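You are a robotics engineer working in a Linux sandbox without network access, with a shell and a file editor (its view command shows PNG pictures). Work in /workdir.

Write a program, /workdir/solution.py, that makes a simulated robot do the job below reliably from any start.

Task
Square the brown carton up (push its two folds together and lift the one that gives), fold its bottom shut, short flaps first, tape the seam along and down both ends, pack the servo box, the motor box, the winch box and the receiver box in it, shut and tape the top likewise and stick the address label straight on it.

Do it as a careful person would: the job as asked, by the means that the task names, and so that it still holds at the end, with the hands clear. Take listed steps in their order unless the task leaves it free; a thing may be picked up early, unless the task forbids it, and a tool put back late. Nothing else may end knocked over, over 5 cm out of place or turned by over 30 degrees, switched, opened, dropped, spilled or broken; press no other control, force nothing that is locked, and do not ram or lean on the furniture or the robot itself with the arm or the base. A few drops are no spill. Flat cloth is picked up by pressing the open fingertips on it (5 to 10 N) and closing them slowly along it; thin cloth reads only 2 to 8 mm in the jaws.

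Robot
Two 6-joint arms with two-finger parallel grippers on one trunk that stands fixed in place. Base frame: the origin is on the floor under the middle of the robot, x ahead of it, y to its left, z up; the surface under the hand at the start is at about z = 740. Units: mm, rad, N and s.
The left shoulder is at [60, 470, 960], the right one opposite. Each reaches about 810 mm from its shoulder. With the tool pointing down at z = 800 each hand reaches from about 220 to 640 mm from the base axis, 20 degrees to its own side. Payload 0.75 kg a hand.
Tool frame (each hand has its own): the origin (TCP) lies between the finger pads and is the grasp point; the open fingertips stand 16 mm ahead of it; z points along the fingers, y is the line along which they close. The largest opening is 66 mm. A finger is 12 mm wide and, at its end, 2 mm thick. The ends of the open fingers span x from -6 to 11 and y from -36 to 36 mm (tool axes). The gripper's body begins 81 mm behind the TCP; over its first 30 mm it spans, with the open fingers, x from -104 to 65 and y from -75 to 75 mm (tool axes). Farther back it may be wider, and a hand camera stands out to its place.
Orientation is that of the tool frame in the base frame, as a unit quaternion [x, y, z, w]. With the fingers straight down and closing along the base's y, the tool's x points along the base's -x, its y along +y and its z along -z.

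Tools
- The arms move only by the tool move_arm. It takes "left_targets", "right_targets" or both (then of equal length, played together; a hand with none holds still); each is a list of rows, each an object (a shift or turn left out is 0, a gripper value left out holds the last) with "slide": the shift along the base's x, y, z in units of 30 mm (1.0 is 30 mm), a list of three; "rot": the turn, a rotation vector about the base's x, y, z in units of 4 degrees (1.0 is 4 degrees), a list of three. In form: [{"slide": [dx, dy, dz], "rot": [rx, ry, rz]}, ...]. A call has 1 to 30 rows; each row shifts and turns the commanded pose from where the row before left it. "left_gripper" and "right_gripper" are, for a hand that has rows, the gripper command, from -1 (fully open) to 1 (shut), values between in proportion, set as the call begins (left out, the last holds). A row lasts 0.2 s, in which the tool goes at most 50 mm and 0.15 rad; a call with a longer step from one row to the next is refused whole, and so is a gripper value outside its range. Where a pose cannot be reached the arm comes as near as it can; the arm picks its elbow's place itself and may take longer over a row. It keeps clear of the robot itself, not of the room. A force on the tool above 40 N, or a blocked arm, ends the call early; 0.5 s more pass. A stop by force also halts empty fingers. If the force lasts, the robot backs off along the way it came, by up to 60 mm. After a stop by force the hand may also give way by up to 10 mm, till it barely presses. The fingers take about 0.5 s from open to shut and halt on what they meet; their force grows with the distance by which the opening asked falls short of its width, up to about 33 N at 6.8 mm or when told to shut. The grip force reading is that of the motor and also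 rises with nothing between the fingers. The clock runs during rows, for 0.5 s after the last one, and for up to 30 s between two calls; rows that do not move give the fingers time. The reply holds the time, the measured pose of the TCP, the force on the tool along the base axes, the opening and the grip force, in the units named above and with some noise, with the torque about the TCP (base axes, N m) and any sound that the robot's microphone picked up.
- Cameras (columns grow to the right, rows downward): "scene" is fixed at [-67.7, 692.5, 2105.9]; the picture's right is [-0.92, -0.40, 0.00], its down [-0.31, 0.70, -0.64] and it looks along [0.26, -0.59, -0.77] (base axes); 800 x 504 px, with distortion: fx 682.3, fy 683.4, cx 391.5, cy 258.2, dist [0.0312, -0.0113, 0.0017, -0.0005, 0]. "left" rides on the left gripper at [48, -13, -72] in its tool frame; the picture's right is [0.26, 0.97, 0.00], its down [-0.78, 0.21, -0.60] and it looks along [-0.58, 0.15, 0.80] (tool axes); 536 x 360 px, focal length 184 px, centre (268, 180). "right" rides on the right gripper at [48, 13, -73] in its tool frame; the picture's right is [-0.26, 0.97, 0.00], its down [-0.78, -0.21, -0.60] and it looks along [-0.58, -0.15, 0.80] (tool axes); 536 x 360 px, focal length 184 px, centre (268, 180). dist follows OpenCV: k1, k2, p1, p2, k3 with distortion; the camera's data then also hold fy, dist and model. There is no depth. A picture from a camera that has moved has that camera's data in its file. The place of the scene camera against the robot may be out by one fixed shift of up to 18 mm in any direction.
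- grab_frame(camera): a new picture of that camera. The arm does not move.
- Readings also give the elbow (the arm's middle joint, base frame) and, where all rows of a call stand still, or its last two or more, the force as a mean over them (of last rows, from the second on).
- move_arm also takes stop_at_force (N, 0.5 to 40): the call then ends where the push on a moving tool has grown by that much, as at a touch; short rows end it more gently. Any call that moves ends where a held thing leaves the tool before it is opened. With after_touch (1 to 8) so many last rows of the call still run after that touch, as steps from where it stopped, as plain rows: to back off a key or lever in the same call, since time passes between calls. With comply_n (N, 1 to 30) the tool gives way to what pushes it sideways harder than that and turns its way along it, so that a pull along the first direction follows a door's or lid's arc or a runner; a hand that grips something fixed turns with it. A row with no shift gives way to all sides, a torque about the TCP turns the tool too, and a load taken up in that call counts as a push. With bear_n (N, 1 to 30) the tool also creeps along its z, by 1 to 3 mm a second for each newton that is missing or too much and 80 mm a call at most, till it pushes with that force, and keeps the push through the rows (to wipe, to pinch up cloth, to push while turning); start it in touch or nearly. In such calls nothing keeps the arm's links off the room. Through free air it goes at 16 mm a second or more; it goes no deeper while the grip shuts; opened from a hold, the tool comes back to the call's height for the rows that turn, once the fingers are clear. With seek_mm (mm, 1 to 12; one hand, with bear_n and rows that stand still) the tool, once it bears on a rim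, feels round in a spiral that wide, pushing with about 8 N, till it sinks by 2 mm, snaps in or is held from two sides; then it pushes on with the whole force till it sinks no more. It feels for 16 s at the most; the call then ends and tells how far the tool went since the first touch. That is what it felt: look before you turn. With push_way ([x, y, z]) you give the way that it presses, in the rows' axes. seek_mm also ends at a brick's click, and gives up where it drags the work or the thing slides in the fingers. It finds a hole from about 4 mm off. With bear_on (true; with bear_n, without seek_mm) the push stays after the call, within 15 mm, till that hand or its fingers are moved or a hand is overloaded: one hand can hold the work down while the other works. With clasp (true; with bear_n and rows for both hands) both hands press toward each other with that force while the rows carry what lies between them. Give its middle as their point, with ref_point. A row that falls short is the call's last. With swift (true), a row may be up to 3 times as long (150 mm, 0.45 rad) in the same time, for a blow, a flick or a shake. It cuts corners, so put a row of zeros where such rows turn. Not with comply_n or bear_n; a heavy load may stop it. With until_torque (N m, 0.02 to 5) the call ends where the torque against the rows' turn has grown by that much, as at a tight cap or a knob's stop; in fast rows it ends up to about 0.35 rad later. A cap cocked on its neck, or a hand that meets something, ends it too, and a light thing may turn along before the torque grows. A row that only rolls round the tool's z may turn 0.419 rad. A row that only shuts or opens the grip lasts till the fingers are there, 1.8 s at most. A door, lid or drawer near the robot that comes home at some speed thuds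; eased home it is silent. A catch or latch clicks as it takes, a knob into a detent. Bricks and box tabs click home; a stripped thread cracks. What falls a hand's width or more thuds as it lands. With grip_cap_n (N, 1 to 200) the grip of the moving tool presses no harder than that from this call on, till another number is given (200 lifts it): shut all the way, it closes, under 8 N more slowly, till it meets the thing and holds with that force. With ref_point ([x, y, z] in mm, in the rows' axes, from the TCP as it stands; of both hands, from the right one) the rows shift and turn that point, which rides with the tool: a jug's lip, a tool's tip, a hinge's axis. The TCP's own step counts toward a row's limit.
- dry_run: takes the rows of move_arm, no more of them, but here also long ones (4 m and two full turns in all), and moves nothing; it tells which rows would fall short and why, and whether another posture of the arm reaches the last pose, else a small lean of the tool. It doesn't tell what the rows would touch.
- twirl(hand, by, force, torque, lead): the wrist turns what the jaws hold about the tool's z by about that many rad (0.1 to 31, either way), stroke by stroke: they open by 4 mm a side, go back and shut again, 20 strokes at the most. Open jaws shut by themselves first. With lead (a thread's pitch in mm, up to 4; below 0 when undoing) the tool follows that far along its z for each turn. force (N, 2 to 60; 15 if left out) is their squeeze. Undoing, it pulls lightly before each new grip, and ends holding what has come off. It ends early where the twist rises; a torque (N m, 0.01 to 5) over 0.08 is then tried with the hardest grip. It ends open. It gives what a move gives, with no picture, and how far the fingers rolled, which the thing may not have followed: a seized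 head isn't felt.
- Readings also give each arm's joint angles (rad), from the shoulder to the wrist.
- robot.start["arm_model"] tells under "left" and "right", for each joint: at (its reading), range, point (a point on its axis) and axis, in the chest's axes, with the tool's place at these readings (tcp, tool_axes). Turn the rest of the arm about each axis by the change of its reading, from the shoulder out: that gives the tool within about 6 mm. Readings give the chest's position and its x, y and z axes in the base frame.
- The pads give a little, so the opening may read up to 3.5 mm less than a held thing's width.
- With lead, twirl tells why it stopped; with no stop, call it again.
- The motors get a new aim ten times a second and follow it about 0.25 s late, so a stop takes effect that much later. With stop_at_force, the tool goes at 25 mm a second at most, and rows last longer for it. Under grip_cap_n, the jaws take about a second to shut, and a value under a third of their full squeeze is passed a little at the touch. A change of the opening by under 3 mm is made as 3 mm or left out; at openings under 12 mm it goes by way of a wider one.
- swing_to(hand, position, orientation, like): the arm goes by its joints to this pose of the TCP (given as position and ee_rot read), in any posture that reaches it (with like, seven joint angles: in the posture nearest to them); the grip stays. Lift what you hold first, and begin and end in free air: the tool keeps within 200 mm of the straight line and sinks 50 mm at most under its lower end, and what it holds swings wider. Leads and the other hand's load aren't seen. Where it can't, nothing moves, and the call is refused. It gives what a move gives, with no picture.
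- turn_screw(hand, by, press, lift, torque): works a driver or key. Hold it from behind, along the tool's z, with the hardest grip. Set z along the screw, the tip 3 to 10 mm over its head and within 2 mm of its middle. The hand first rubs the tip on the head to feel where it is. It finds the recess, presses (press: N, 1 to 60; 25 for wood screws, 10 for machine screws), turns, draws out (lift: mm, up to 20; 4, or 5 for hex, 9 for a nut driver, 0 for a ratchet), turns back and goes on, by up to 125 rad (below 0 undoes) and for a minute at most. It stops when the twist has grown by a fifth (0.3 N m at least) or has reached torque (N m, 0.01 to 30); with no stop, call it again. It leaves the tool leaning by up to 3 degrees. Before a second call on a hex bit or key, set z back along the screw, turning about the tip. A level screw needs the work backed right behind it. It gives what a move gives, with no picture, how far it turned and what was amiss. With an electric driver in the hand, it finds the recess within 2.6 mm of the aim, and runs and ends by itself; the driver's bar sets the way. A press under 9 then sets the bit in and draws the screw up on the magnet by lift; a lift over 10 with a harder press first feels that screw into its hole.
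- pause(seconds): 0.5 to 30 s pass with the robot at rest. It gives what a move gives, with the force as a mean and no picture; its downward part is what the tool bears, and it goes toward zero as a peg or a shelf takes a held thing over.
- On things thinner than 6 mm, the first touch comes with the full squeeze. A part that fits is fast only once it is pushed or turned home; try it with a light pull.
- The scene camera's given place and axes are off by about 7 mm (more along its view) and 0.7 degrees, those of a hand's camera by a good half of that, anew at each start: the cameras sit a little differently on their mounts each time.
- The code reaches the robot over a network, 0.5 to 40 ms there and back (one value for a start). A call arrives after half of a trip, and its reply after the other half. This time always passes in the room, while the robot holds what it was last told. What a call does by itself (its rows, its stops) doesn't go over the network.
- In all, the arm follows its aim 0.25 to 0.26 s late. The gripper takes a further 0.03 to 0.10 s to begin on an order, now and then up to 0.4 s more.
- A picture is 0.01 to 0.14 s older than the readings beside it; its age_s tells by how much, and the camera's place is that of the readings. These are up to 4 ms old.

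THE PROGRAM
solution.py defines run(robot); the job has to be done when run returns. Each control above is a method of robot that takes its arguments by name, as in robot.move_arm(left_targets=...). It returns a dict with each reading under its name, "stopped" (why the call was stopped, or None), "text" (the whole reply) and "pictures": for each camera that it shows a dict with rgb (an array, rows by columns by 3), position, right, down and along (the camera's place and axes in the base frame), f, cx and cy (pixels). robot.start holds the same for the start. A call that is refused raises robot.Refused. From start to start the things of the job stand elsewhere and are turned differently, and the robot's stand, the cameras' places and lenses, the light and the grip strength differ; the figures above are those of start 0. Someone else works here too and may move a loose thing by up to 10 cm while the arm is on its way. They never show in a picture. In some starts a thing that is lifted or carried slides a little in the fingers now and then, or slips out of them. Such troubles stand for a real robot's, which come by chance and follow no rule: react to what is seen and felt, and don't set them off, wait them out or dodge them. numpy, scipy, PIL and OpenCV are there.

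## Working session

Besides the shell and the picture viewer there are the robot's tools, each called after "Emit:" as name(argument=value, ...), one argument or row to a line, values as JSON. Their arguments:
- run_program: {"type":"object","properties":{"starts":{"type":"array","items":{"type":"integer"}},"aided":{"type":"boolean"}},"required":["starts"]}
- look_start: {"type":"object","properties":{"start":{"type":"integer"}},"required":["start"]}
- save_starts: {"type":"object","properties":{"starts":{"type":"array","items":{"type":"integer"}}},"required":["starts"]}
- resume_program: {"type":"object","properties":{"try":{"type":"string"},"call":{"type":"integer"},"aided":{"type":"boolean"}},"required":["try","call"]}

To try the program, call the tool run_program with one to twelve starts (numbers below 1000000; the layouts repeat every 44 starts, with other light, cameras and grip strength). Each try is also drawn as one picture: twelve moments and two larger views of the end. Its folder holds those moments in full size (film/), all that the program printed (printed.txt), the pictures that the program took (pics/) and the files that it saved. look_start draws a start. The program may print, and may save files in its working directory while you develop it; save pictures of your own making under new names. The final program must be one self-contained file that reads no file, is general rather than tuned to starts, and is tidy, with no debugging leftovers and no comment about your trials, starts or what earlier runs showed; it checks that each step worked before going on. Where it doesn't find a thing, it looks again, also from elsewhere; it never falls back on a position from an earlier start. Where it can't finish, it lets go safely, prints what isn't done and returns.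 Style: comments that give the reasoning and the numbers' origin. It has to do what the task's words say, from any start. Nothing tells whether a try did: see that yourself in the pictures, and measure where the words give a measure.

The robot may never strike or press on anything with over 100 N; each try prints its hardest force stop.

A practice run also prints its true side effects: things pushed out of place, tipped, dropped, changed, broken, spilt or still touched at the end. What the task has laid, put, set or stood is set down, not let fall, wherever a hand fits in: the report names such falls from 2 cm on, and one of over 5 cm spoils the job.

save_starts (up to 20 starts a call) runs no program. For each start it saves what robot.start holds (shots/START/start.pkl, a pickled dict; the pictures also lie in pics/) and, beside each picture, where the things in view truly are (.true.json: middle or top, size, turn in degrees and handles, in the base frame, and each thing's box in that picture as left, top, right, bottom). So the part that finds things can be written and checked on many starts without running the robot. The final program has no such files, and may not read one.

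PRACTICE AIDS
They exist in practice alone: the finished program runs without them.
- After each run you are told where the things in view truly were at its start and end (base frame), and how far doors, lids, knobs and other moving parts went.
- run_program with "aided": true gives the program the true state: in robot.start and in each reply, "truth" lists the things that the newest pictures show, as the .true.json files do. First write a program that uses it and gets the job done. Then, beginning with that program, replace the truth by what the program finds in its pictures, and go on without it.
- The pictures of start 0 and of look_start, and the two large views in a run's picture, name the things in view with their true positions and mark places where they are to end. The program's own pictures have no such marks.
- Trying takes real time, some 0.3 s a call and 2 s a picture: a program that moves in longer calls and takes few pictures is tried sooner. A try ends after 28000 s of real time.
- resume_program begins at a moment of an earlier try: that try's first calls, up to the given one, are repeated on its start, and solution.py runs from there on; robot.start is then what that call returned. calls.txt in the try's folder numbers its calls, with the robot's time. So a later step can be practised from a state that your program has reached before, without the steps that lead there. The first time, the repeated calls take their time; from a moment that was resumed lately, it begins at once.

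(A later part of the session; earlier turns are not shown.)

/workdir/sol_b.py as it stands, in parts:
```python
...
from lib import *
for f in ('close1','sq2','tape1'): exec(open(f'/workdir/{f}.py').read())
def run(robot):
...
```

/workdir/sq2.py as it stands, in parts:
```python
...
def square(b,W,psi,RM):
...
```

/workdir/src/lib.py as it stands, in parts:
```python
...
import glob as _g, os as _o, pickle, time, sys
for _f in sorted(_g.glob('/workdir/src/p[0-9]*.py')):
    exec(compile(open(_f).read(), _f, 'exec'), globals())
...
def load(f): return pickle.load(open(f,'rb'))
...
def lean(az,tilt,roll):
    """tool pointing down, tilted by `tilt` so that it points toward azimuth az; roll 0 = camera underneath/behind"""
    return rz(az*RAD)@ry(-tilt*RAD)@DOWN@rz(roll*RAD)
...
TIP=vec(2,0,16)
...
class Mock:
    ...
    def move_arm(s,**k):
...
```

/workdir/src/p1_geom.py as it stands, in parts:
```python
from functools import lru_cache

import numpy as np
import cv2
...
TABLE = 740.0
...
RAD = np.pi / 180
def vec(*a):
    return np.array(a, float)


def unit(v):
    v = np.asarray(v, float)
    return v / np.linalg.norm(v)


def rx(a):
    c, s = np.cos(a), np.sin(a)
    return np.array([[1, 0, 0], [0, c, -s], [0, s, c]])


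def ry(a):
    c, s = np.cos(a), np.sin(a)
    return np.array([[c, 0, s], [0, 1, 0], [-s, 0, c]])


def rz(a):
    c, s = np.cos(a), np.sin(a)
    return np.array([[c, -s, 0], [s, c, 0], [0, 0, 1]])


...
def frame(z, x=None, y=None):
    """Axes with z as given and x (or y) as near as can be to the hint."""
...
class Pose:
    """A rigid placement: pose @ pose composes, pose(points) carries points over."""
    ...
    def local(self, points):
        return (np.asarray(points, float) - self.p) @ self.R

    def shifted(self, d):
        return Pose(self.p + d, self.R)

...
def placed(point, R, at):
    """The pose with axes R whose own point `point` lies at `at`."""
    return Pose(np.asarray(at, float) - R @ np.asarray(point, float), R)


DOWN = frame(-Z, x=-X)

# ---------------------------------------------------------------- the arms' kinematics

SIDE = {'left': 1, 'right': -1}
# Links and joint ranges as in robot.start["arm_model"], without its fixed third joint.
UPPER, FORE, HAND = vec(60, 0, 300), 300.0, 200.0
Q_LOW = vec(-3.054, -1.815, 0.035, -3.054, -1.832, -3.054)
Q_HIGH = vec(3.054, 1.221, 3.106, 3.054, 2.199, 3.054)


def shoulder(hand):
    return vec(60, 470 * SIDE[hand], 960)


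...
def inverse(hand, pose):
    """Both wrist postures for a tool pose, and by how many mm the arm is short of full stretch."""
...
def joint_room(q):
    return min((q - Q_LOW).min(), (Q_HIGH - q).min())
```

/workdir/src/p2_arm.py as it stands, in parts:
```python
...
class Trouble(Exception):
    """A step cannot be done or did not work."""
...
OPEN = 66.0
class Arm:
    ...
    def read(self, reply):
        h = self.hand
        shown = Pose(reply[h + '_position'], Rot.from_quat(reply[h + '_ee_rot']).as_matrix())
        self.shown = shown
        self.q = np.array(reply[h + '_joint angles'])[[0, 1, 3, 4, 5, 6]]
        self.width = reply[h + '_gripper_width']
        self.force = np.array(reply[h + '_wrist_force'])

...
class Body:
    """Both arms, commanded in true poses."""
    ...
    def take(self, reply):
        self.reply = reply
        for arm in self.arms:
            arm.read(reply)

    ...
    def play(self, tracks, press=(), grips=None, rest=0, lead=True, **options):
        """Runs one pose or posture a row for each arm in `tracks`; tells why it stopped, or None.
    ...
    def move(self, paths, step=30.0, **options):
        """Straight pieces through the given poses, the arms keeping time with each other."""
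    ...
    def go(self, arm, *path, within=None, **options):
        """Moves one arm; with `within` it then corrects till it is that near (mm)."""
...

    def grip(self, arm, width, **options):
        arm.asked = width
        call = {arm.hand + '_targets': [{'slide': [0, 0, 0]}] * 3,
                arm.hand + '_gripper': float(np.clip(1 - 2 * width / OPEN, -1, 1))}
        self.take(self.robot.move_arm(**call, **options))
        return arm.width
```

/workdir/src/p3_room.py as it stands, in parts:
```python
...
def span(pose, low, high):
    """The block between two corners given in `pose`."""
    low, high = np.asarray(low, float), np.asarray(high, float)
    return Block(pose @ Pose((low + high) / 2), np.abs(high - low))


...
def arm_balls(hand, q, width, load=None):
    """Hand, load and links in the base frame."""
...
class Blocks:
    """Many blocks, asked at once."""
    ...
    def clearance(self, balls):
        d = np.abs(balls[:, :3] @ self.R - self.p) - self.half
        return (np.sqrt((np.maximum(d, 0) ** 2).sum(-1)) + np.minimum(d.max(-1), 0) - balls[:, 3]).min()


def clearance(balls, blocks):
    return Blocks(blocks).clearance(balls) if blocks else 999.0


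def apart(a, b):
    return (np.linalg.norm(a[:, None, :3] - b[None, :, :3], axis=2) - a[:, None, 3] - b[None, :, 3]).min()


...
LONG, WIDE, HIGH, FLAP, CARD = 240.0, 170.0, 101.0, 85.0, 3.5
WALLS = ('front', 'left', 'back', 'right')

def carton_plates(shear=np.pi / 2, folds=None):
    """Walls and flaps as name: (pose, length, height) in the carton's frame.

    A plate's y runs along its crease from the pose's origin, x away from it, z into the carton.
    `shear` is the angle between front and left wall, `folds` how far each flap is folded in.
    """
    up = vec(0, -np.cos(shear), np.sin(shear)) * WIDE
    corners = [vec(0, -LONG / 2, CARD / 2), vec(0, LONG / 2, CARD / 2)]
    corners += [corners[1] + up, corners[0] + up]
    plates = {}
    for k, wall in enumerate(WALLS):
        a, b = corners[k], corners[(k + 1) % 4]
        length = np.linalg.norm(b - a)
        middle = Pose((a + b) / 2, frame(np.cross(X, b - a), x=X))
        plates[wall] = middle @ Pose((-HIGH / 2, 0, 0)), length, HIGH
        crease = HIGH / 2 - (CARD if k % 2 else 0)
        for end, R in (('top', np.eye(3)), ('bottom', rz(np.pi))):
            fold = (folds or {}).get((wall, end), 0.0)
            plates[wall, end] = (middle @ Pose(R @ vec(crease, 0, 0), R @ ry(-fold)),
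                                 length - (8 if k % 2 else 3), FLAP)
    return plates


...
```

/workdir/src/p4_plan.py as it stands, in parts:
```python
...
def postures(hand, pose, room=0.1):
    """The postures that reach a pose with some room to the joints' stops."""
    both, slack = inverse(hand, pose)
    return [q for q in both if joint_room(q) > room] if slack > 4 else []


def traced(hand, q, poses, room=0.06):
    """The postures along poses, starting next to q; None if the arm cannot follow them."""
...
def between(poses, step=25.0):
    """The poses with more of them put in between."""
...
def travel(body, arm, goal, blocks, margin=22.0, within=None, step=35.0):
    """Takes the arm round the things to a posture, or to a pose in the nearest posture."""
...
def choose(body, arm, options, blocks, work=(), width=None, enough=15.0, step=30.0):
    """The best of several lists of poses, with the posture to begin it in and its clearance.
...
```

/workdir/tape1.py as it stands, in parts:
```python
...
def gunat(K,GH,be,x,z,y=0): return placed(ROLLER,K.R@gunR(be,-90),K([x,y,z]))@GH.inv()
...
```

```bash
cd /workdir
cat > k1.py <<'E'
import sys; sys.path.insert(0,'/workdir/src')
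from lib import *
for f in ('close1','sq2','tape1'): exec(open(f'/workdir/{f}.py').read())
GH=placed((-45,-18.5,0),(DOWN@rz(np.pi)).T,(0,0,0)); load_=np.column_stack([GH(GB[:,:3]),GB[:,3]])
for W in ((350,-240),(455,-215),(350,-140),(461,-140)):
  for zr in (926,841):
    for psi in (35,45,55,65,75):
        K=Pose((*W,zr),rz((psi-90)*RAD)); g=lambda *a: gunat(K,GH,*a)
        P=between([g(130,165,-65),g(130,136,-65),g(130,130,14),g(75,100,14),g(75,-130,14),g(38,-140,0),g(38,-136,-60),g(62,-140,-60)],20)
        tr=[t for q in postures('right',P[0]) for t in [traced('right',q,P)] if t]
        if not tr: print(W,zr,psi,'no right'); continue
        t=max(tr,key=lambda t:min(joint_room(q) for q in t)); BR=[arm_balls('right',q,22,load_) for q in t]
        stand_=[span(Pose(),(-400,-700,600),(175,700,820)),span(Pose(shoulder('right')),(-100,-75,-250),(60,75,-70))]
        s=f'{W} {zr} {psi} R: jr {min(joint_room(q) for q in t):.2f} q5 {min(abs(q[4]) for q in t):.2f} slack {min(inverse("right",p)[1] for p in P):.0f} stand {min(clearance(B[:-5],stand_) for B in BR):.0f} |'
        for xa in (-70,-35,0):
            best=(-99,)
            for az in (-30,-45,-60,-75):
                for tilt in (35,45,55,65):
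                    for roll in (0,180):
                        A=placed(TIP,K.R@lean(az,tilt,roll),K([xa,58,2]))
                        if inverse('left',A)[1]<15: continue
                        for q in postures('left',A):
                            if abs(q[4])<.3: continue
                            B=arm_balls('left',q,50)
                            c=min(min(apart(B,b) for b in BR[len(BR)//3::2]),clearance(B[B[:,3]>8],[span(K,(-124,-87,-300),(124,87,2))])+10)
                            best=max(best,(round(c),az,tilt,roll))
            s+=f' {best}'
        print(s)
E
python3 k1.py
```

```text
(350, -240) 926 35 R: jr 0.57 q5 0.41 slack 254 stand 82 | (10, -60, 65, 180) (8, -45, 65, 180) (-16, -30, 65, 180)
(350, -240) 926 45 R: jr 0.56 q5 0.41 slack 216 stand 66 | (10, -60, 65, 180) (10, -60, 65, 180) (10, -45, 65, 180)
(350, -240) 926 55 R: jr 0.44 q5 0.38 slack 162 stand 54 | (16, -75, 55, 180) (17, -60, 55, 180) (10, -45, 65, 180)
(350, -240) 926 65 R: jr 0.30 q5 0.36 slack 113 stand 45 | (16, -75, 55, 180) (18, -75, 55, 180) (17, -60, 55, 180)
(350, -240) 926 75 R: jr 0.15 q5 0.40 slack 67 stand 39 | (16, -75, 55, 180) (18, -75, 55, 180) (18, -75, 55, 180)
(350, -240) 841 35 R: jr 0.40 q5 0.83 slack 267 stand 30 | (-4, -45, 65, 180) (8, -45, 65, 180) (-99,)
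(350, -240) 841 45 R: jr 0.40 q5 0.83 slack 211 stand 25 | (10, -60, 65, 180) (10, -60, 65, 0) (10, -45, 65, 180)
(350, -240) 841 55 R: jr 0.36 q5 0.81 slack 159 stand 12 | (16, -75, 55, 180) (17, -60, 55, 180) (10, -45, 65, 180)
(350, -240) 841 65 R: jr 0.22 q5 0.79 slack 109 stand -2 | (16, -75, 55, 180) (18, -75, 55, 180) (17, -60, 55, 180)
(350, -240) 841 75 R: jr 0.06 q5 0.91 slack 64 stand -12 | (16, -75, 55, 180) (18, -75, 55, 180) (18, -75, 55, 180)
(455, -215) 926 35 R: jr 0.69 q5 0.48 slack 181 stand 121 | (-22, -30, 65, 180) (-99,) (-99,)
(455, -215) 926 45 R: jr 0.53 q5 0.48 slack 121 stand 115 | (-4, -45, 65, 180) (-22, -30, 65, 180) (-99,)
(455, -215) 926 55 R: jr 0.35 q5 0.49 slack 65 stand 115 | (10, -60, 65, 180) (8, -45, 65, 180) (-16, -30, 65, 0)
(455, -215) 926 65 no right
(455, -215) 926 75 no right
(455, -215) 841 35 R: jr 0.48 q5 0.80 slack 177 stand 44 | (-22, -30, 65, 180) (-99,) (-99,)
(455, -215) 841 45 R: jr 0.35 q5 0.81 slack 118 stand 31 | (-4, -45, 65, 180) (-22, -30, 65, 180) (-99,)
(455, -215) 841 55 R: jr 0.18 q5 0.83 slack 62 stand 30 | (10, -60, 65, 180) (8, -45, 65, 180) (-99,)
(455, -215) 841 65 no right
(455, -215) 841 75 no right
(350, -140) 926 35 R: jr 0.68 q5 0.47 slack 158 stand 82 | (16, -75, 55, 180) (17, -60, 55, 180) (10, -45, 65, 180)
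(350, -140) 926 45 R: jr 0.69 q5 0.47 slack 212 stand 66 | (16, -75, 55, 180) (18, -75, 55, 180) (17, -60, 55, 180)
(350, -140) 926 55 R: jr 0.68 q5 0.47 slack 176 stand 54 | (16, -75, 55, 180) (18, -75, 55, 180) (18, -75, 55, 180)
(350, -140) 926 65 R: jr 0.53 q5 0.46 slack 119 stand 45 | (16, -75, 55, 180) (18, -75, 55, 180) (18, -75, 55, 180)
(350, -140) 926 75 R: jr 0.35 q5 0.50 slack 65 stand 39 | (16, -75, 55, 180) (18, -75, 55, 180) (18, -75, 55, 180)
(350, -140) 841 35 R: jr 0.48 q5 0.83 slack 170 stand 30 | (16, -75, 55, 180) (17, -60, 55, 180) (17, -60, 55, 180)
(350, -140) 841 45 R: jr 0.55 q5 0.83 slack 226 stand 25 | (16, -75, 55, 180) (18, -75, 55, 180) (17, -60, 55, 180)
(350, -140) 841 55 R: jr 0.47 q5 0.83 slack 173 stand 12 | (16, -75, 55, 180) (18, -75, 55, 180) (18, -75, 55, 180)
(350, -140) 841 65 R: jr 0.34 q5 0.83 slack 116 stand -2 | (16, -75, 55, 180) (18, -75, 55, 180) (18, -75, 55, 180)
(350, -140) 841 75 R: jr 0.19 q5 0.86 slack 62 stand -12 | (16, -75, 55, 180) (18, -75, 55, 180) (18, -75, 55, 180)
(461, -140) 926 35 R: jr 0.70 q5 0.46 slack 151 stand 122 | (-4, -45, 65, 180) (8, -45, 65, 180) (-16, -30, 65, 180)
(461, -140) 926 45 R: jr 0.55 q5 0.46 slack 126 stand 116 | (10, -60, 65, 180) (10, -60, 65, 180) (10, -45, 65, 180)
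(461, -140) 926 55 R: jr 0.36 q5 0.47 slack 66 stand 115 | (16, -75, 55, 180) (17, -60, 55, 180) (10, -45, 65, 180)
(461, -140) 926 65 no right
(461, -140) 926 75 no right
(461, -140) 841 35 R: jr 0.49 q5 0.76 slack 163 stand 48 | (-4, -45, 65, 180) (-22, -30, 65, 180) (-16, -30, 65, 180)
(461, -140) 841 45 R: jr 0.36 q5 0.76 slack 123 stand 33 | (10, -60, 65, 180) (8, -45, 65, 180) (-15, -30, 45, 180)
(461, -140) 841 55 R: jr 0.19 q5 0.78 slack 63 stand 30 | (16, -75, 55, 180) (17, -60, 55, 180) (10, -45, 65, 180)
(461, -140) 841 65 no right
(461, -140) 841 75 no right
```

```bash
cd /workdir; python3 - <<'E'
import json,glob,numpy as np
for s in range(20):
    T={}
    for f in glob.glob(f'shots/{s}/pics/*.true.json'):
        T.update({t['name']:t for t in json.load(open(f))['things']})
    l=np.array(T['address label']['centre'][:2])
    g=lambda n:((np.array(T[n]['centre'][:2])-l).astype(int).tolist(),int(T[n]['yaw'])) if n in T else None
    print(s,g('leaflet'),g('label feeder'),g('motor box'),g('receiver box'),g('servo box'),g('winch box'),g('red tape gun'))
print(T['address label'], T.get('label feeder'))
print([k for k in json.load(open('shots/1/pics/000_scene.true.json'))])
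print(json.load(open('shots/1/pics/000_scene.true.json')).get('goals'))
E
```

```text
0 ([194, -311], -91) None ([-238, -50], -92) ([-144, -54], -92) ([-235, 50], -92) ([-141, 46], -92) None
1 None None ([-240, -23], -96) ([-147, -32], -96) ([-230, 77], -96) ([-137, 67], -96) None
2 None None ([-228, -36], -85) ([-135, -28], -85) ([-237, 64], -85) ([-144, 72], -85) None
3 None None ([-227, -55], -85) ([-134, -46], -85) ([-236, 45], -85) ([-143, 54], -85) None
4 None ([26, 2], -87) ([-240, -34], -95) ([-146, -42], -95) ([-232, 66], -95) ([-138, 58], -95) None
5 None ([26, 0], -90) ([-226, -25], -90) ([-132, -25], -90) ([-226, 75], -90) ([-132, 75], -90) None
6 None None ([-243, -14], -94) ([-149, -22], -94) ([-235, 85], -94) ([-142, 78], -94) None
7 None None ([-247, -29], -91) ([-153, -31], -91) ([-244, 71], -91) ([-151, 68], -91) None
8 None None ([-237, -19], -87) ([-143, -14], -87) ([-243, 81], -87) ([-149, 86], -87) None
9 None ([26, 0], -90) ([-226, -25], -90) ([-132, -25], -90) ([-226, 75], -90) ([-132, 75], -90) None
10 None None ([-239, -31], -93) ([-145, -36], -93) ([-234, 69], -93) ([-140, 64], -93) None
11 None None ([-242, -51], -87) ([-148, -46], -87) ([-246, 49], -87) ([-152, 54], -87) None
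12 None None ([-231, -24], -87) ([-137, -20], -87) ([-236, 76], -87) ([-142, 80], -87) None
13 None ([26, 0], -90) ([-220, -36], -81) ([-127, -20], -81) ([-236, 63], -81) ([-144, 78], -81) None
14 None ([26, 0], -91) ([-245, -24], -90) ([-151, -24], -90) ([-246, 76], -90) ([-152, 76], -90) None
15 None ([26, 2], -85) ([-245, -46], -88) ([-151, -43], -88) ([-249, 54], -88) ([-155, 57], -88) None
16 None ([26, 0], -90) ([-241, -32], -94) ([-147, -38], -94) ([-234, 68], -94) ([-140, 62], -94) None
17 None None ([-235, -21], -93) ([-141, -25], -93) ([-230, 79], -93) ([-136, 74], -93) None
18 None None ([-226, -25], -90) ([-132, -25], -90) ([-226, 75], -90) ([-132, 75], -90) ([-104, -635], 10)
19 None None ([-229, -15], -95) ([-135, -24], -95) ([-219, 84], -95) ([-126, 75], -95) ([-90, -622], 10)
{'name': 'address label', 'centre': [619.0, 32.0, 815.0], 'size': [76.0, 114.0, 0.0], 'yaw': -90.0, 'tilt': 0, 'foot_top_z': [814.0, 816.0], 'box': [221, 203, 257, 238]} None
['time_s', 'things']
None
```

```bash
cd /workdir; mkdir -p old; cp -r src old/src_052; mv close1.py close2.py sq2.py tape1.py sol_a.py sol_b.py tab.py tab2.py old/; rm -f src/base0.py src/dev.py src/kin.py src/vis0.py.bak
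python3 - <<'E'
s=open('src/p1_geom.py').read()
s=s.replace('''DOWN = frame(-Z, x=-X)
''','''DOWN = frame(-Z, x=-X)
TIP = vec(2, 0, 16)     # the middle between the fingertips, in the tool frame


def lean(toward, tilt, roll):
    """Tool axes: tilted from straight down toward a bearing, in degrees. Roll 0 has the camera below."""
    return rz(toward * RAD) @ ry(-tilt * RAD) @ DOWN @ rz(roll * RAD)


def leans(towards, tilts, rolls, axes=np.eye(3)):
    return [axes @ lean(*angles) for angles in product(towards, tilts, rolls)]
''').replace('from functools import lru_cache\n','from functools import lru_cache\nfrom itertools import product\n')
open('src/p1_geom.py','w').write(s)
s=open('src/p3_room.py').read()
a=s.index('def carton_plates')
s=s[:a]+'''class Carton:
    """Its pose, the angle between front and left wall, and how far each flap is folded in."""

    def __init__(self, pose, shear=np.pi / 2, folds=None):
        self.pose, self.shear, self.folds = pose, shear, dict(folds or {})

    @staticmethod
    def standing(place, yaw, up, shear=np.pi / 2, folds=None):
        """On the table with the end `up` uppermost; at yaw 0 its left wall is on the left."""
        way = 1 if up == 'bottom' else -1
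        foot = HIGH / 2 + (FLAP if up == 'bottom' else CARD)
        R = rz(yaw) @ ry(way * np.pi / 2)
        return Carton(placed(Carton(Pose(), shear).middle + X * way * foot, R, vec(*place[:2], TABLE)), shear, folds)

    @property
    def middle(self):
        return self.pose([0, -WIDE / 2 * np.cos(self.shear), WIDE / 2 * np.sin(self.shear) + CARD / 2])

    @property
    def yaw(self):
        return np.arctan2(-self.pose.R[0, 1], self.pose.R[1, 1])

    @property
    def rim(self):
        """The middle of a standing carton's upper rim; x runs along the seam, away from the left arm."""
        along = self.pose.R[:, 1] * np.sign(self.pose.R[:, 1] @ vec(0.6, -0.8, 0))
        return Pose(self.middle + Z * HIGH / 2, frame(Z, x=along))

    def folded(self, folds):
        return Carton(self.pose, self.shear, {**self.folds, **folds})

    def plates(self):
        """Walls and flaps as name: (pose, length, height).

        A plate's y runs along its crease from the pose's origin, x away from it, z into the carton.
        """
        up = vec(0, -np.cos(self.shear), np.sin(self.shear)) * WIDE
        corners = [vec(0, -LONG / 2, CARD / 2), vec(0, LONG / 2, CARD / 2)]
        corners += [corners[1] + up, corners[0] + up]
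        plates = {}
        for k, wall in enumerate(WALLS):
            a, b = corners[k], corners[(k + 1) % 4]
            length, short = (WIDE, True) if k % 2 else (LONG, False)
            along = (b - a) / length
            middle = self.pose @ Pose((a + b) / 2, np.column_stack([X, along, vec(0, -along[2], along[1])]))
            plates[wall] = middle @ Pose((-HIGH / 2, 0, 0)), length, HIGH
            for end, R in (('top', np.eye(3)), ('bottom', rz(np.pi))):
                crease = Pose(R[:, 0] * (HIGH / 2 - CARD * short), R @ ry(-self.folds.get((wall, end), 0.0)))
                plates[wall, end] = middle @ crease, length - (8 if short else 3), FLAP
        return plates

    def plate(self, name):
        return self.plates()[name][0]

    def flap_toward(self, end, way):
        """The flap of that end on the side that faces `way`."""
        return max(((wall, end) for wall in WALLS), key=lambda flap: -self.plate(flap[0]).R[:, 2] @ way)

    def blocks(self, without=()):
        return [span(pose, (0, -length / 2, -CARD / 2), (height, length / 2, CARD / 2))
                for name, (pose, length, height) in self.plates().items() if name not in without]
'''
open('src/p3_room.py','w').write(s)
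E
cat > src/p7_job.py <<'E'

# ---------------------------------------------------------------- the job

# The tape gun lying on its side: origin in its middle, x toward the roller, z up.
ROLLER = vec(141.5, -50.5, 0)
GUN_BOXES = (((-154, -30, -29), (-25, -4, 18)), ((-20, -48, -29), (95, 63, 29)), ((90, -63, -29), (154, -10, 29)))
GUN_BALLS = np.array([(x, -18, 0, 22) for x in (-135, -100, -65, -30)]
                     + [(40, 7, 0, 58), (100, -40, 0, 30), (135, -45, 0, 28)], float)
# It is held at the root of its handle, next to its weight, where it does not swivel in the jaws.
GUN_GRIP = Pose((-45, -18.5, -2), DOWN @ rz(np.pi))
# With the seam at this yaw the left hand can hold the carton while the gun goes down either end.
WORK_YAW = 52 * RAD


class Job:
    """The robot and what is known about the things."""

    def __init__(self, robot):
        self.body = Body(robot)
        self.left, self.right = self.body.arms
        self.carton = None
        self.gun = None            # its pose on the table
        self.gun_held = False
        self.goods = {}            # name: block, for those that are not yet packed
        self.board = None
        self.label = None          # its pose on the feeder

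    def room(self, without=()):
        """Everything but the carton."""
        feeder = Pose(vec(*self.label.p[:2], TABLE), self.label.R)
        blocks = [self.board, span(feeder, (-36, -61, 0), (88, 61, 77)), span(feeder, (-58, -39, 73), (0, 39, 77))]
        # The leaflet leans back from behind the feeder, and a wall stands beyond the gun.
        blocks.append(span(Pose(feeder.p + X * 95, ry(25 * RAD)), (0, -540, 0), (300, -70, 320)))
        blocks.append(span(Pose(vec(0, self.gun.p[1] - 230, TABLE)), (-400, -300, -300), (1200, 0, 1200)))
        if not self.gun_held:
            blocks += [span(self.gun, *corners) for corners in GUN_BOXES]
        return blocks + [block for name, block in self.goods.items() if name not in without]

    def everything(self):
        return self.room() + self.carton.blocks()

    def reach(self, arm, options, keep=None, work=None, **more):
        """Takes the arm to the beginning of the best of these paths, and gives that path."""
        keep = self.room() if keep is None else keep
        work = self.carton.blocks() if work is None else work
        path, posture, room = choose(self.body, arm, options, keep, work, **more)
        if room < -3:
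            raise Trouble('the %s hand has no room for its next step' % arm.hand)
        travel(self.body, arm, posture, keep + work, margin=15, within=2)
        return path

    def bear(self, arm, force):
        """Leaves the hand pressing down."""
        self.body.play({arm: [arm.goal] * 12}, press=[arm], bear_n=force, push_way=[0, 0, -1], bear_on=True)

    def work_place(self):
        """Where the carton is shut: as near to the left arm as board and feeder allow.

        It stays as far from the table's edge as the board is, and the hand must fit beside the gun.
        """
        room = Blocks(self.room())
        x = self.board.pose.p[0] + 5
        for y in np.arange(min(self.board.pose.p[1] - 200, max(-140, self.gun.p[1] + 270)), -400, -5):
            K = Carton.standing((x, y), WORK_YAW, 'bottom').rim
            outline = [(*K([u * 124, v * 87, 0])[:2], z, 0)
                       for u in (-1, 0, 1) for v in (-1, 0, 1) for z in (TABLE + 5, TABLE + 70)]
            if room.clearance(np.array(outline)) > 22:
                return vec(x, y)
        raise Trouble('there is no free place for the carton')


def open_carton(job):
    """Pushes the flat carton's folds together and lifts the right one up and over."""
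    body, left, right = job.body, job.left, job.right
    C = job.carton.pose
    body.hands({left: 0, right: OPEN})

    # The left fingertips stand behind the left fold. The push is made in line with them.
    stop = job.reach(left, [[placed(TIP, R, C([x, y, z])) for y, z in ((130, 35), (125, 1))]
                            for x in (10, -10, 30, -30)
                            for R in leans((-60, -75, -90), (15, 30, 45), (0, 90, 180, 270))])
    x = C.local(stop[0](TIP))[0]

    def arc(angle, lead, below):
        """The finger's place under the right wall, which turns about the front wall's edge."""
        return -LONG / 2 + lead - WIDE * np.cos(angle * RAD), WIDE * np.sin(angle * RAD) - below

    rise = ([(-258 + z * z / 340, z) for z in (2, 10, 20, 30, 40, 55)]
            + [arc(a, 15, 14) for a in (30, 40, 50, 60, 70)] + [arc(80, 13, 24)])
    # Creases spring back to 0.4 of their largest fold, so the walls go well past square.
    over = [arc(a, 10 - 0.4 * (a - 90), 24) for a in (90, 105, 120)]
    back = [arc(a, -0.4 * max(0, a - 90), 14) for a in (110, 90, 70, 48)]
    paths = []
    for R in (C.R @ rx(across * RAD) @ ry(along * RAD) @ DOWN @ rz(roll)
              for across in (20, 30) for along in (0, -20) for roll in (0, np.pi)):
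        finger = TIP - Y * OPEN / 2 * np.sign(R[1, 1])
        paths.append([placed(finger, R, C([x, y, z])) for y, z in [(-303, 30), (-301, 2)] + rise + over + back])
    path = job.reach(right, paths)
    body.go(left, stop[1], step=10, within=2)
    body.go(right, path[1], step=10, within=2)
    body.push(right, path[2:8], step=4)
    body.push(right, path[8:14], step=6)
    # From here the finger holds the wall alone, and the left wall is about to swing over the stop.
    body.go(left, stop[1] @ Pose((0, 0, -30)), (stop[1] @ Pose((0, 0, -130))).shifted(C.R[:, 1] * 60 + Z * 60), step=20)
    body.push(right, path[14:], step=9)
    body.go(right, path[-1].shifted(C.R @ vec(0, -15, 10)), path[-1].shifted(C.R @ vec(0, -20, 90)))


def tip_up(job):
    """Takes the upper bottom flap, stands the carton on its top flaps and brings it to square."""
    body, left, right = job.body, job.left, job.right
    carton = job.carton
    C, shear = carton.pose, carton.shear
    middle = C.local(carton.middle)
    # The sheared carton is 330 long, and the left arm reaches its corner only at a small yaw.
    place, yaw = job.work_place(), 10 * RAD
    place[1] = min(place[1], job.board.pose.p[1] - 290)
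    edge = vec(HIGH / 2 + FLAP, middle[1], 0)
    end = Carton.standing(place, yaw, 'bottom', shear).pose(edge)
    poses = [placed(edge, rz(C.yaw + t * (yaw - C.yaw)) @ ry(angle * RAD), C(edge) + t * (end - C(edge)))
             for angle, t in ((25, 0.05), (35, 0.3), (50, 0.75), (65, 1), (78, 1), (90, 1))]
    # The flap is taken in line with the carton's weight. It is bent up, as the hand cannot lie level.
    crease = Pose((-HIGH / 2, middle[1], 2 * middle[2]))
    paths = []
    for R in leans((0, 15, 30, 45), [90], (90, 270)):
        grip = Pose((-60, 0, 0), R)
        first = C @ crease @ Pose(R=ry(27 * RAD)) @ grip
        paths.append([(first @ Pose((0, 0, -50))).shifted(-Z * 14), first.shifted(-Z * 14), first]
                     + [pose @ crease @ grip for pose in poses])
    body.hands({right: 60})
    path = job.reach(right, paths)
    body.go(right, path[1], step=10, within=2)
    body.go(right, path[2], step=4, grips={right: 0}, rest=2)
    body.go(right, *path[3:], step=12, within=2)


def square_up(job):
    """Presses the standing carton's two sharp corners toward each other till it is square."""
    body, left, right = job.body, job.left, job.right
    carton = job.carton
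    place, yaw, flap = carton.middle, carton.yaw, ('back', 'bottom')
    # It springs back by a degree or two.
    way = [Carton.standing(place, yaw, 'bottom', shear) for shear in np.linspace(carton.shear, 93 * RAD, 3)]
    # The right hand holds the flap next to the far corner.
    held = take_flap(job, [flap], [-80], way)

    def catch(carton, R):
        """The open fingertips touch the two flaps beside the near corner, just above the rim."""
        corner = carton.pose([-HIGH / 2 - 20, LONG / 2, 0])
        front, side = -carton.plate('front').R[:, 2], -carton.plate('left').R[:, 2]
        half = R[:, 1] * np.sign(R[:, 1] @ front) * OPEN / 2
        return placed(TIP, R, np.linalg.solve([front, side, Z], [front @ (corner - half),
                                                                 side @ (corner + half) + CARD / 2, corner[2]]))

    paths = [[catch(way[0], R).shifted(-unit(R[:, 2] * vec(1, 1, 0)) * 50)] + [catch(c, R) for c in way]
             for R in leans((-15, -25, -35), (55, 70, 85), (0, 180))]
    body.hands({left: OPEN})
    path = job.reach(left, paths)
    body.go(left, path[1], step=10, within=2)
    body.move({left: path[2:], right: held[1:]}, step=6)
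    body.move({left: [path[-1]], right: [held[-1]]})
    body.go(left, path[-1].shifted(path[0].p - path[1].p), path[-1] @ Pose((0, 0, -110)), step=20)
    leave_flap(job)


def take_flap(job, flaps, places, way):
    """The right hand takes one of the upright flaps; gives its poses for the cartons along `way`."""
    body, right = job.body, job.right
    paths = []
    for flap, along, skew, face in product(flaps, places, (0, -20, 20, -40, 40), (Z, -Z)):
        grip = Pose((64, along, 0), frame(rz(skew * RAD) @ -X, y=face))
        poses = [carton.folded({flap: job.carton.folds.get(flap, 0)}).plate(flap) @ grip for carton in way]
        paths.append([poses[0] @ Pose((0, 0, -50))] + poses)
    body.hands({right: 44})
    path = job.reach(right, paths)
    body.go(right, path[1], step=12, within=2)
    body.grip(right, 0)
    return path[1:]


def leave_flap(job):
    job.body.grip(job.right, 30)
    job.body.go(job.right, job.right.pose @ Pose((0, 0, -65)), step=20)


def shift_carton(job, place, yaw, up):
    """Slides the open, standing carton to a place, by a flap."""
    carton = job.carton
    swing = (yaw - carton.yaw + np.pi / 2) % np.pi - np.pi / 2
    way = [Carton.standing(carton.middle[:2] + t * (place - carton.middle[:2]), carton.yaw + t * swing, up, carton.shear)
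           for t in (0, 0.33, 0.67, 1)]
    path = take_flap(job, [(wall, up) for wall in WALLS], [0], way)
    job.body.go(job.right, *path[1:], step=12, within=2)
    leave_flap(job)
E
python3 - <<'E'
s=open('/workdir/src/p2_arm.py').read()
s=s[:s.index('    def grip(self')]+'''    def push(self, arm, path, **options):
        """Moves one arm against something that holds it back."""
        if self.move({arm: path}, press=[arm], **options):
            raise Trouble('the %s hand was stopped' % arm.hand)

    def hands(self, widths, **options):
        """Sets the openings while the arms stand still."""
        call = {}
        for arm, width in widths.items():
            if width != arm.asked or options:
                arm.asked = width
                call[arm.hand + '_targets'] = [{'slide': [0, 0, 0]}] * 3
                call[arm.hand + '_gripper'] = float(np.clip(1 - 2 * width / OPEN, -1, 1))
        if call:
            self.take(self.robot.move_arm(**call, **options))

    def grip(self, arm, width, **options):
        self.hands({arm: width}, **options)
        return arm.width
'''
open('/workdir/src/p2_arm.py','w').write(s)
E
```

```text
(no output)
```

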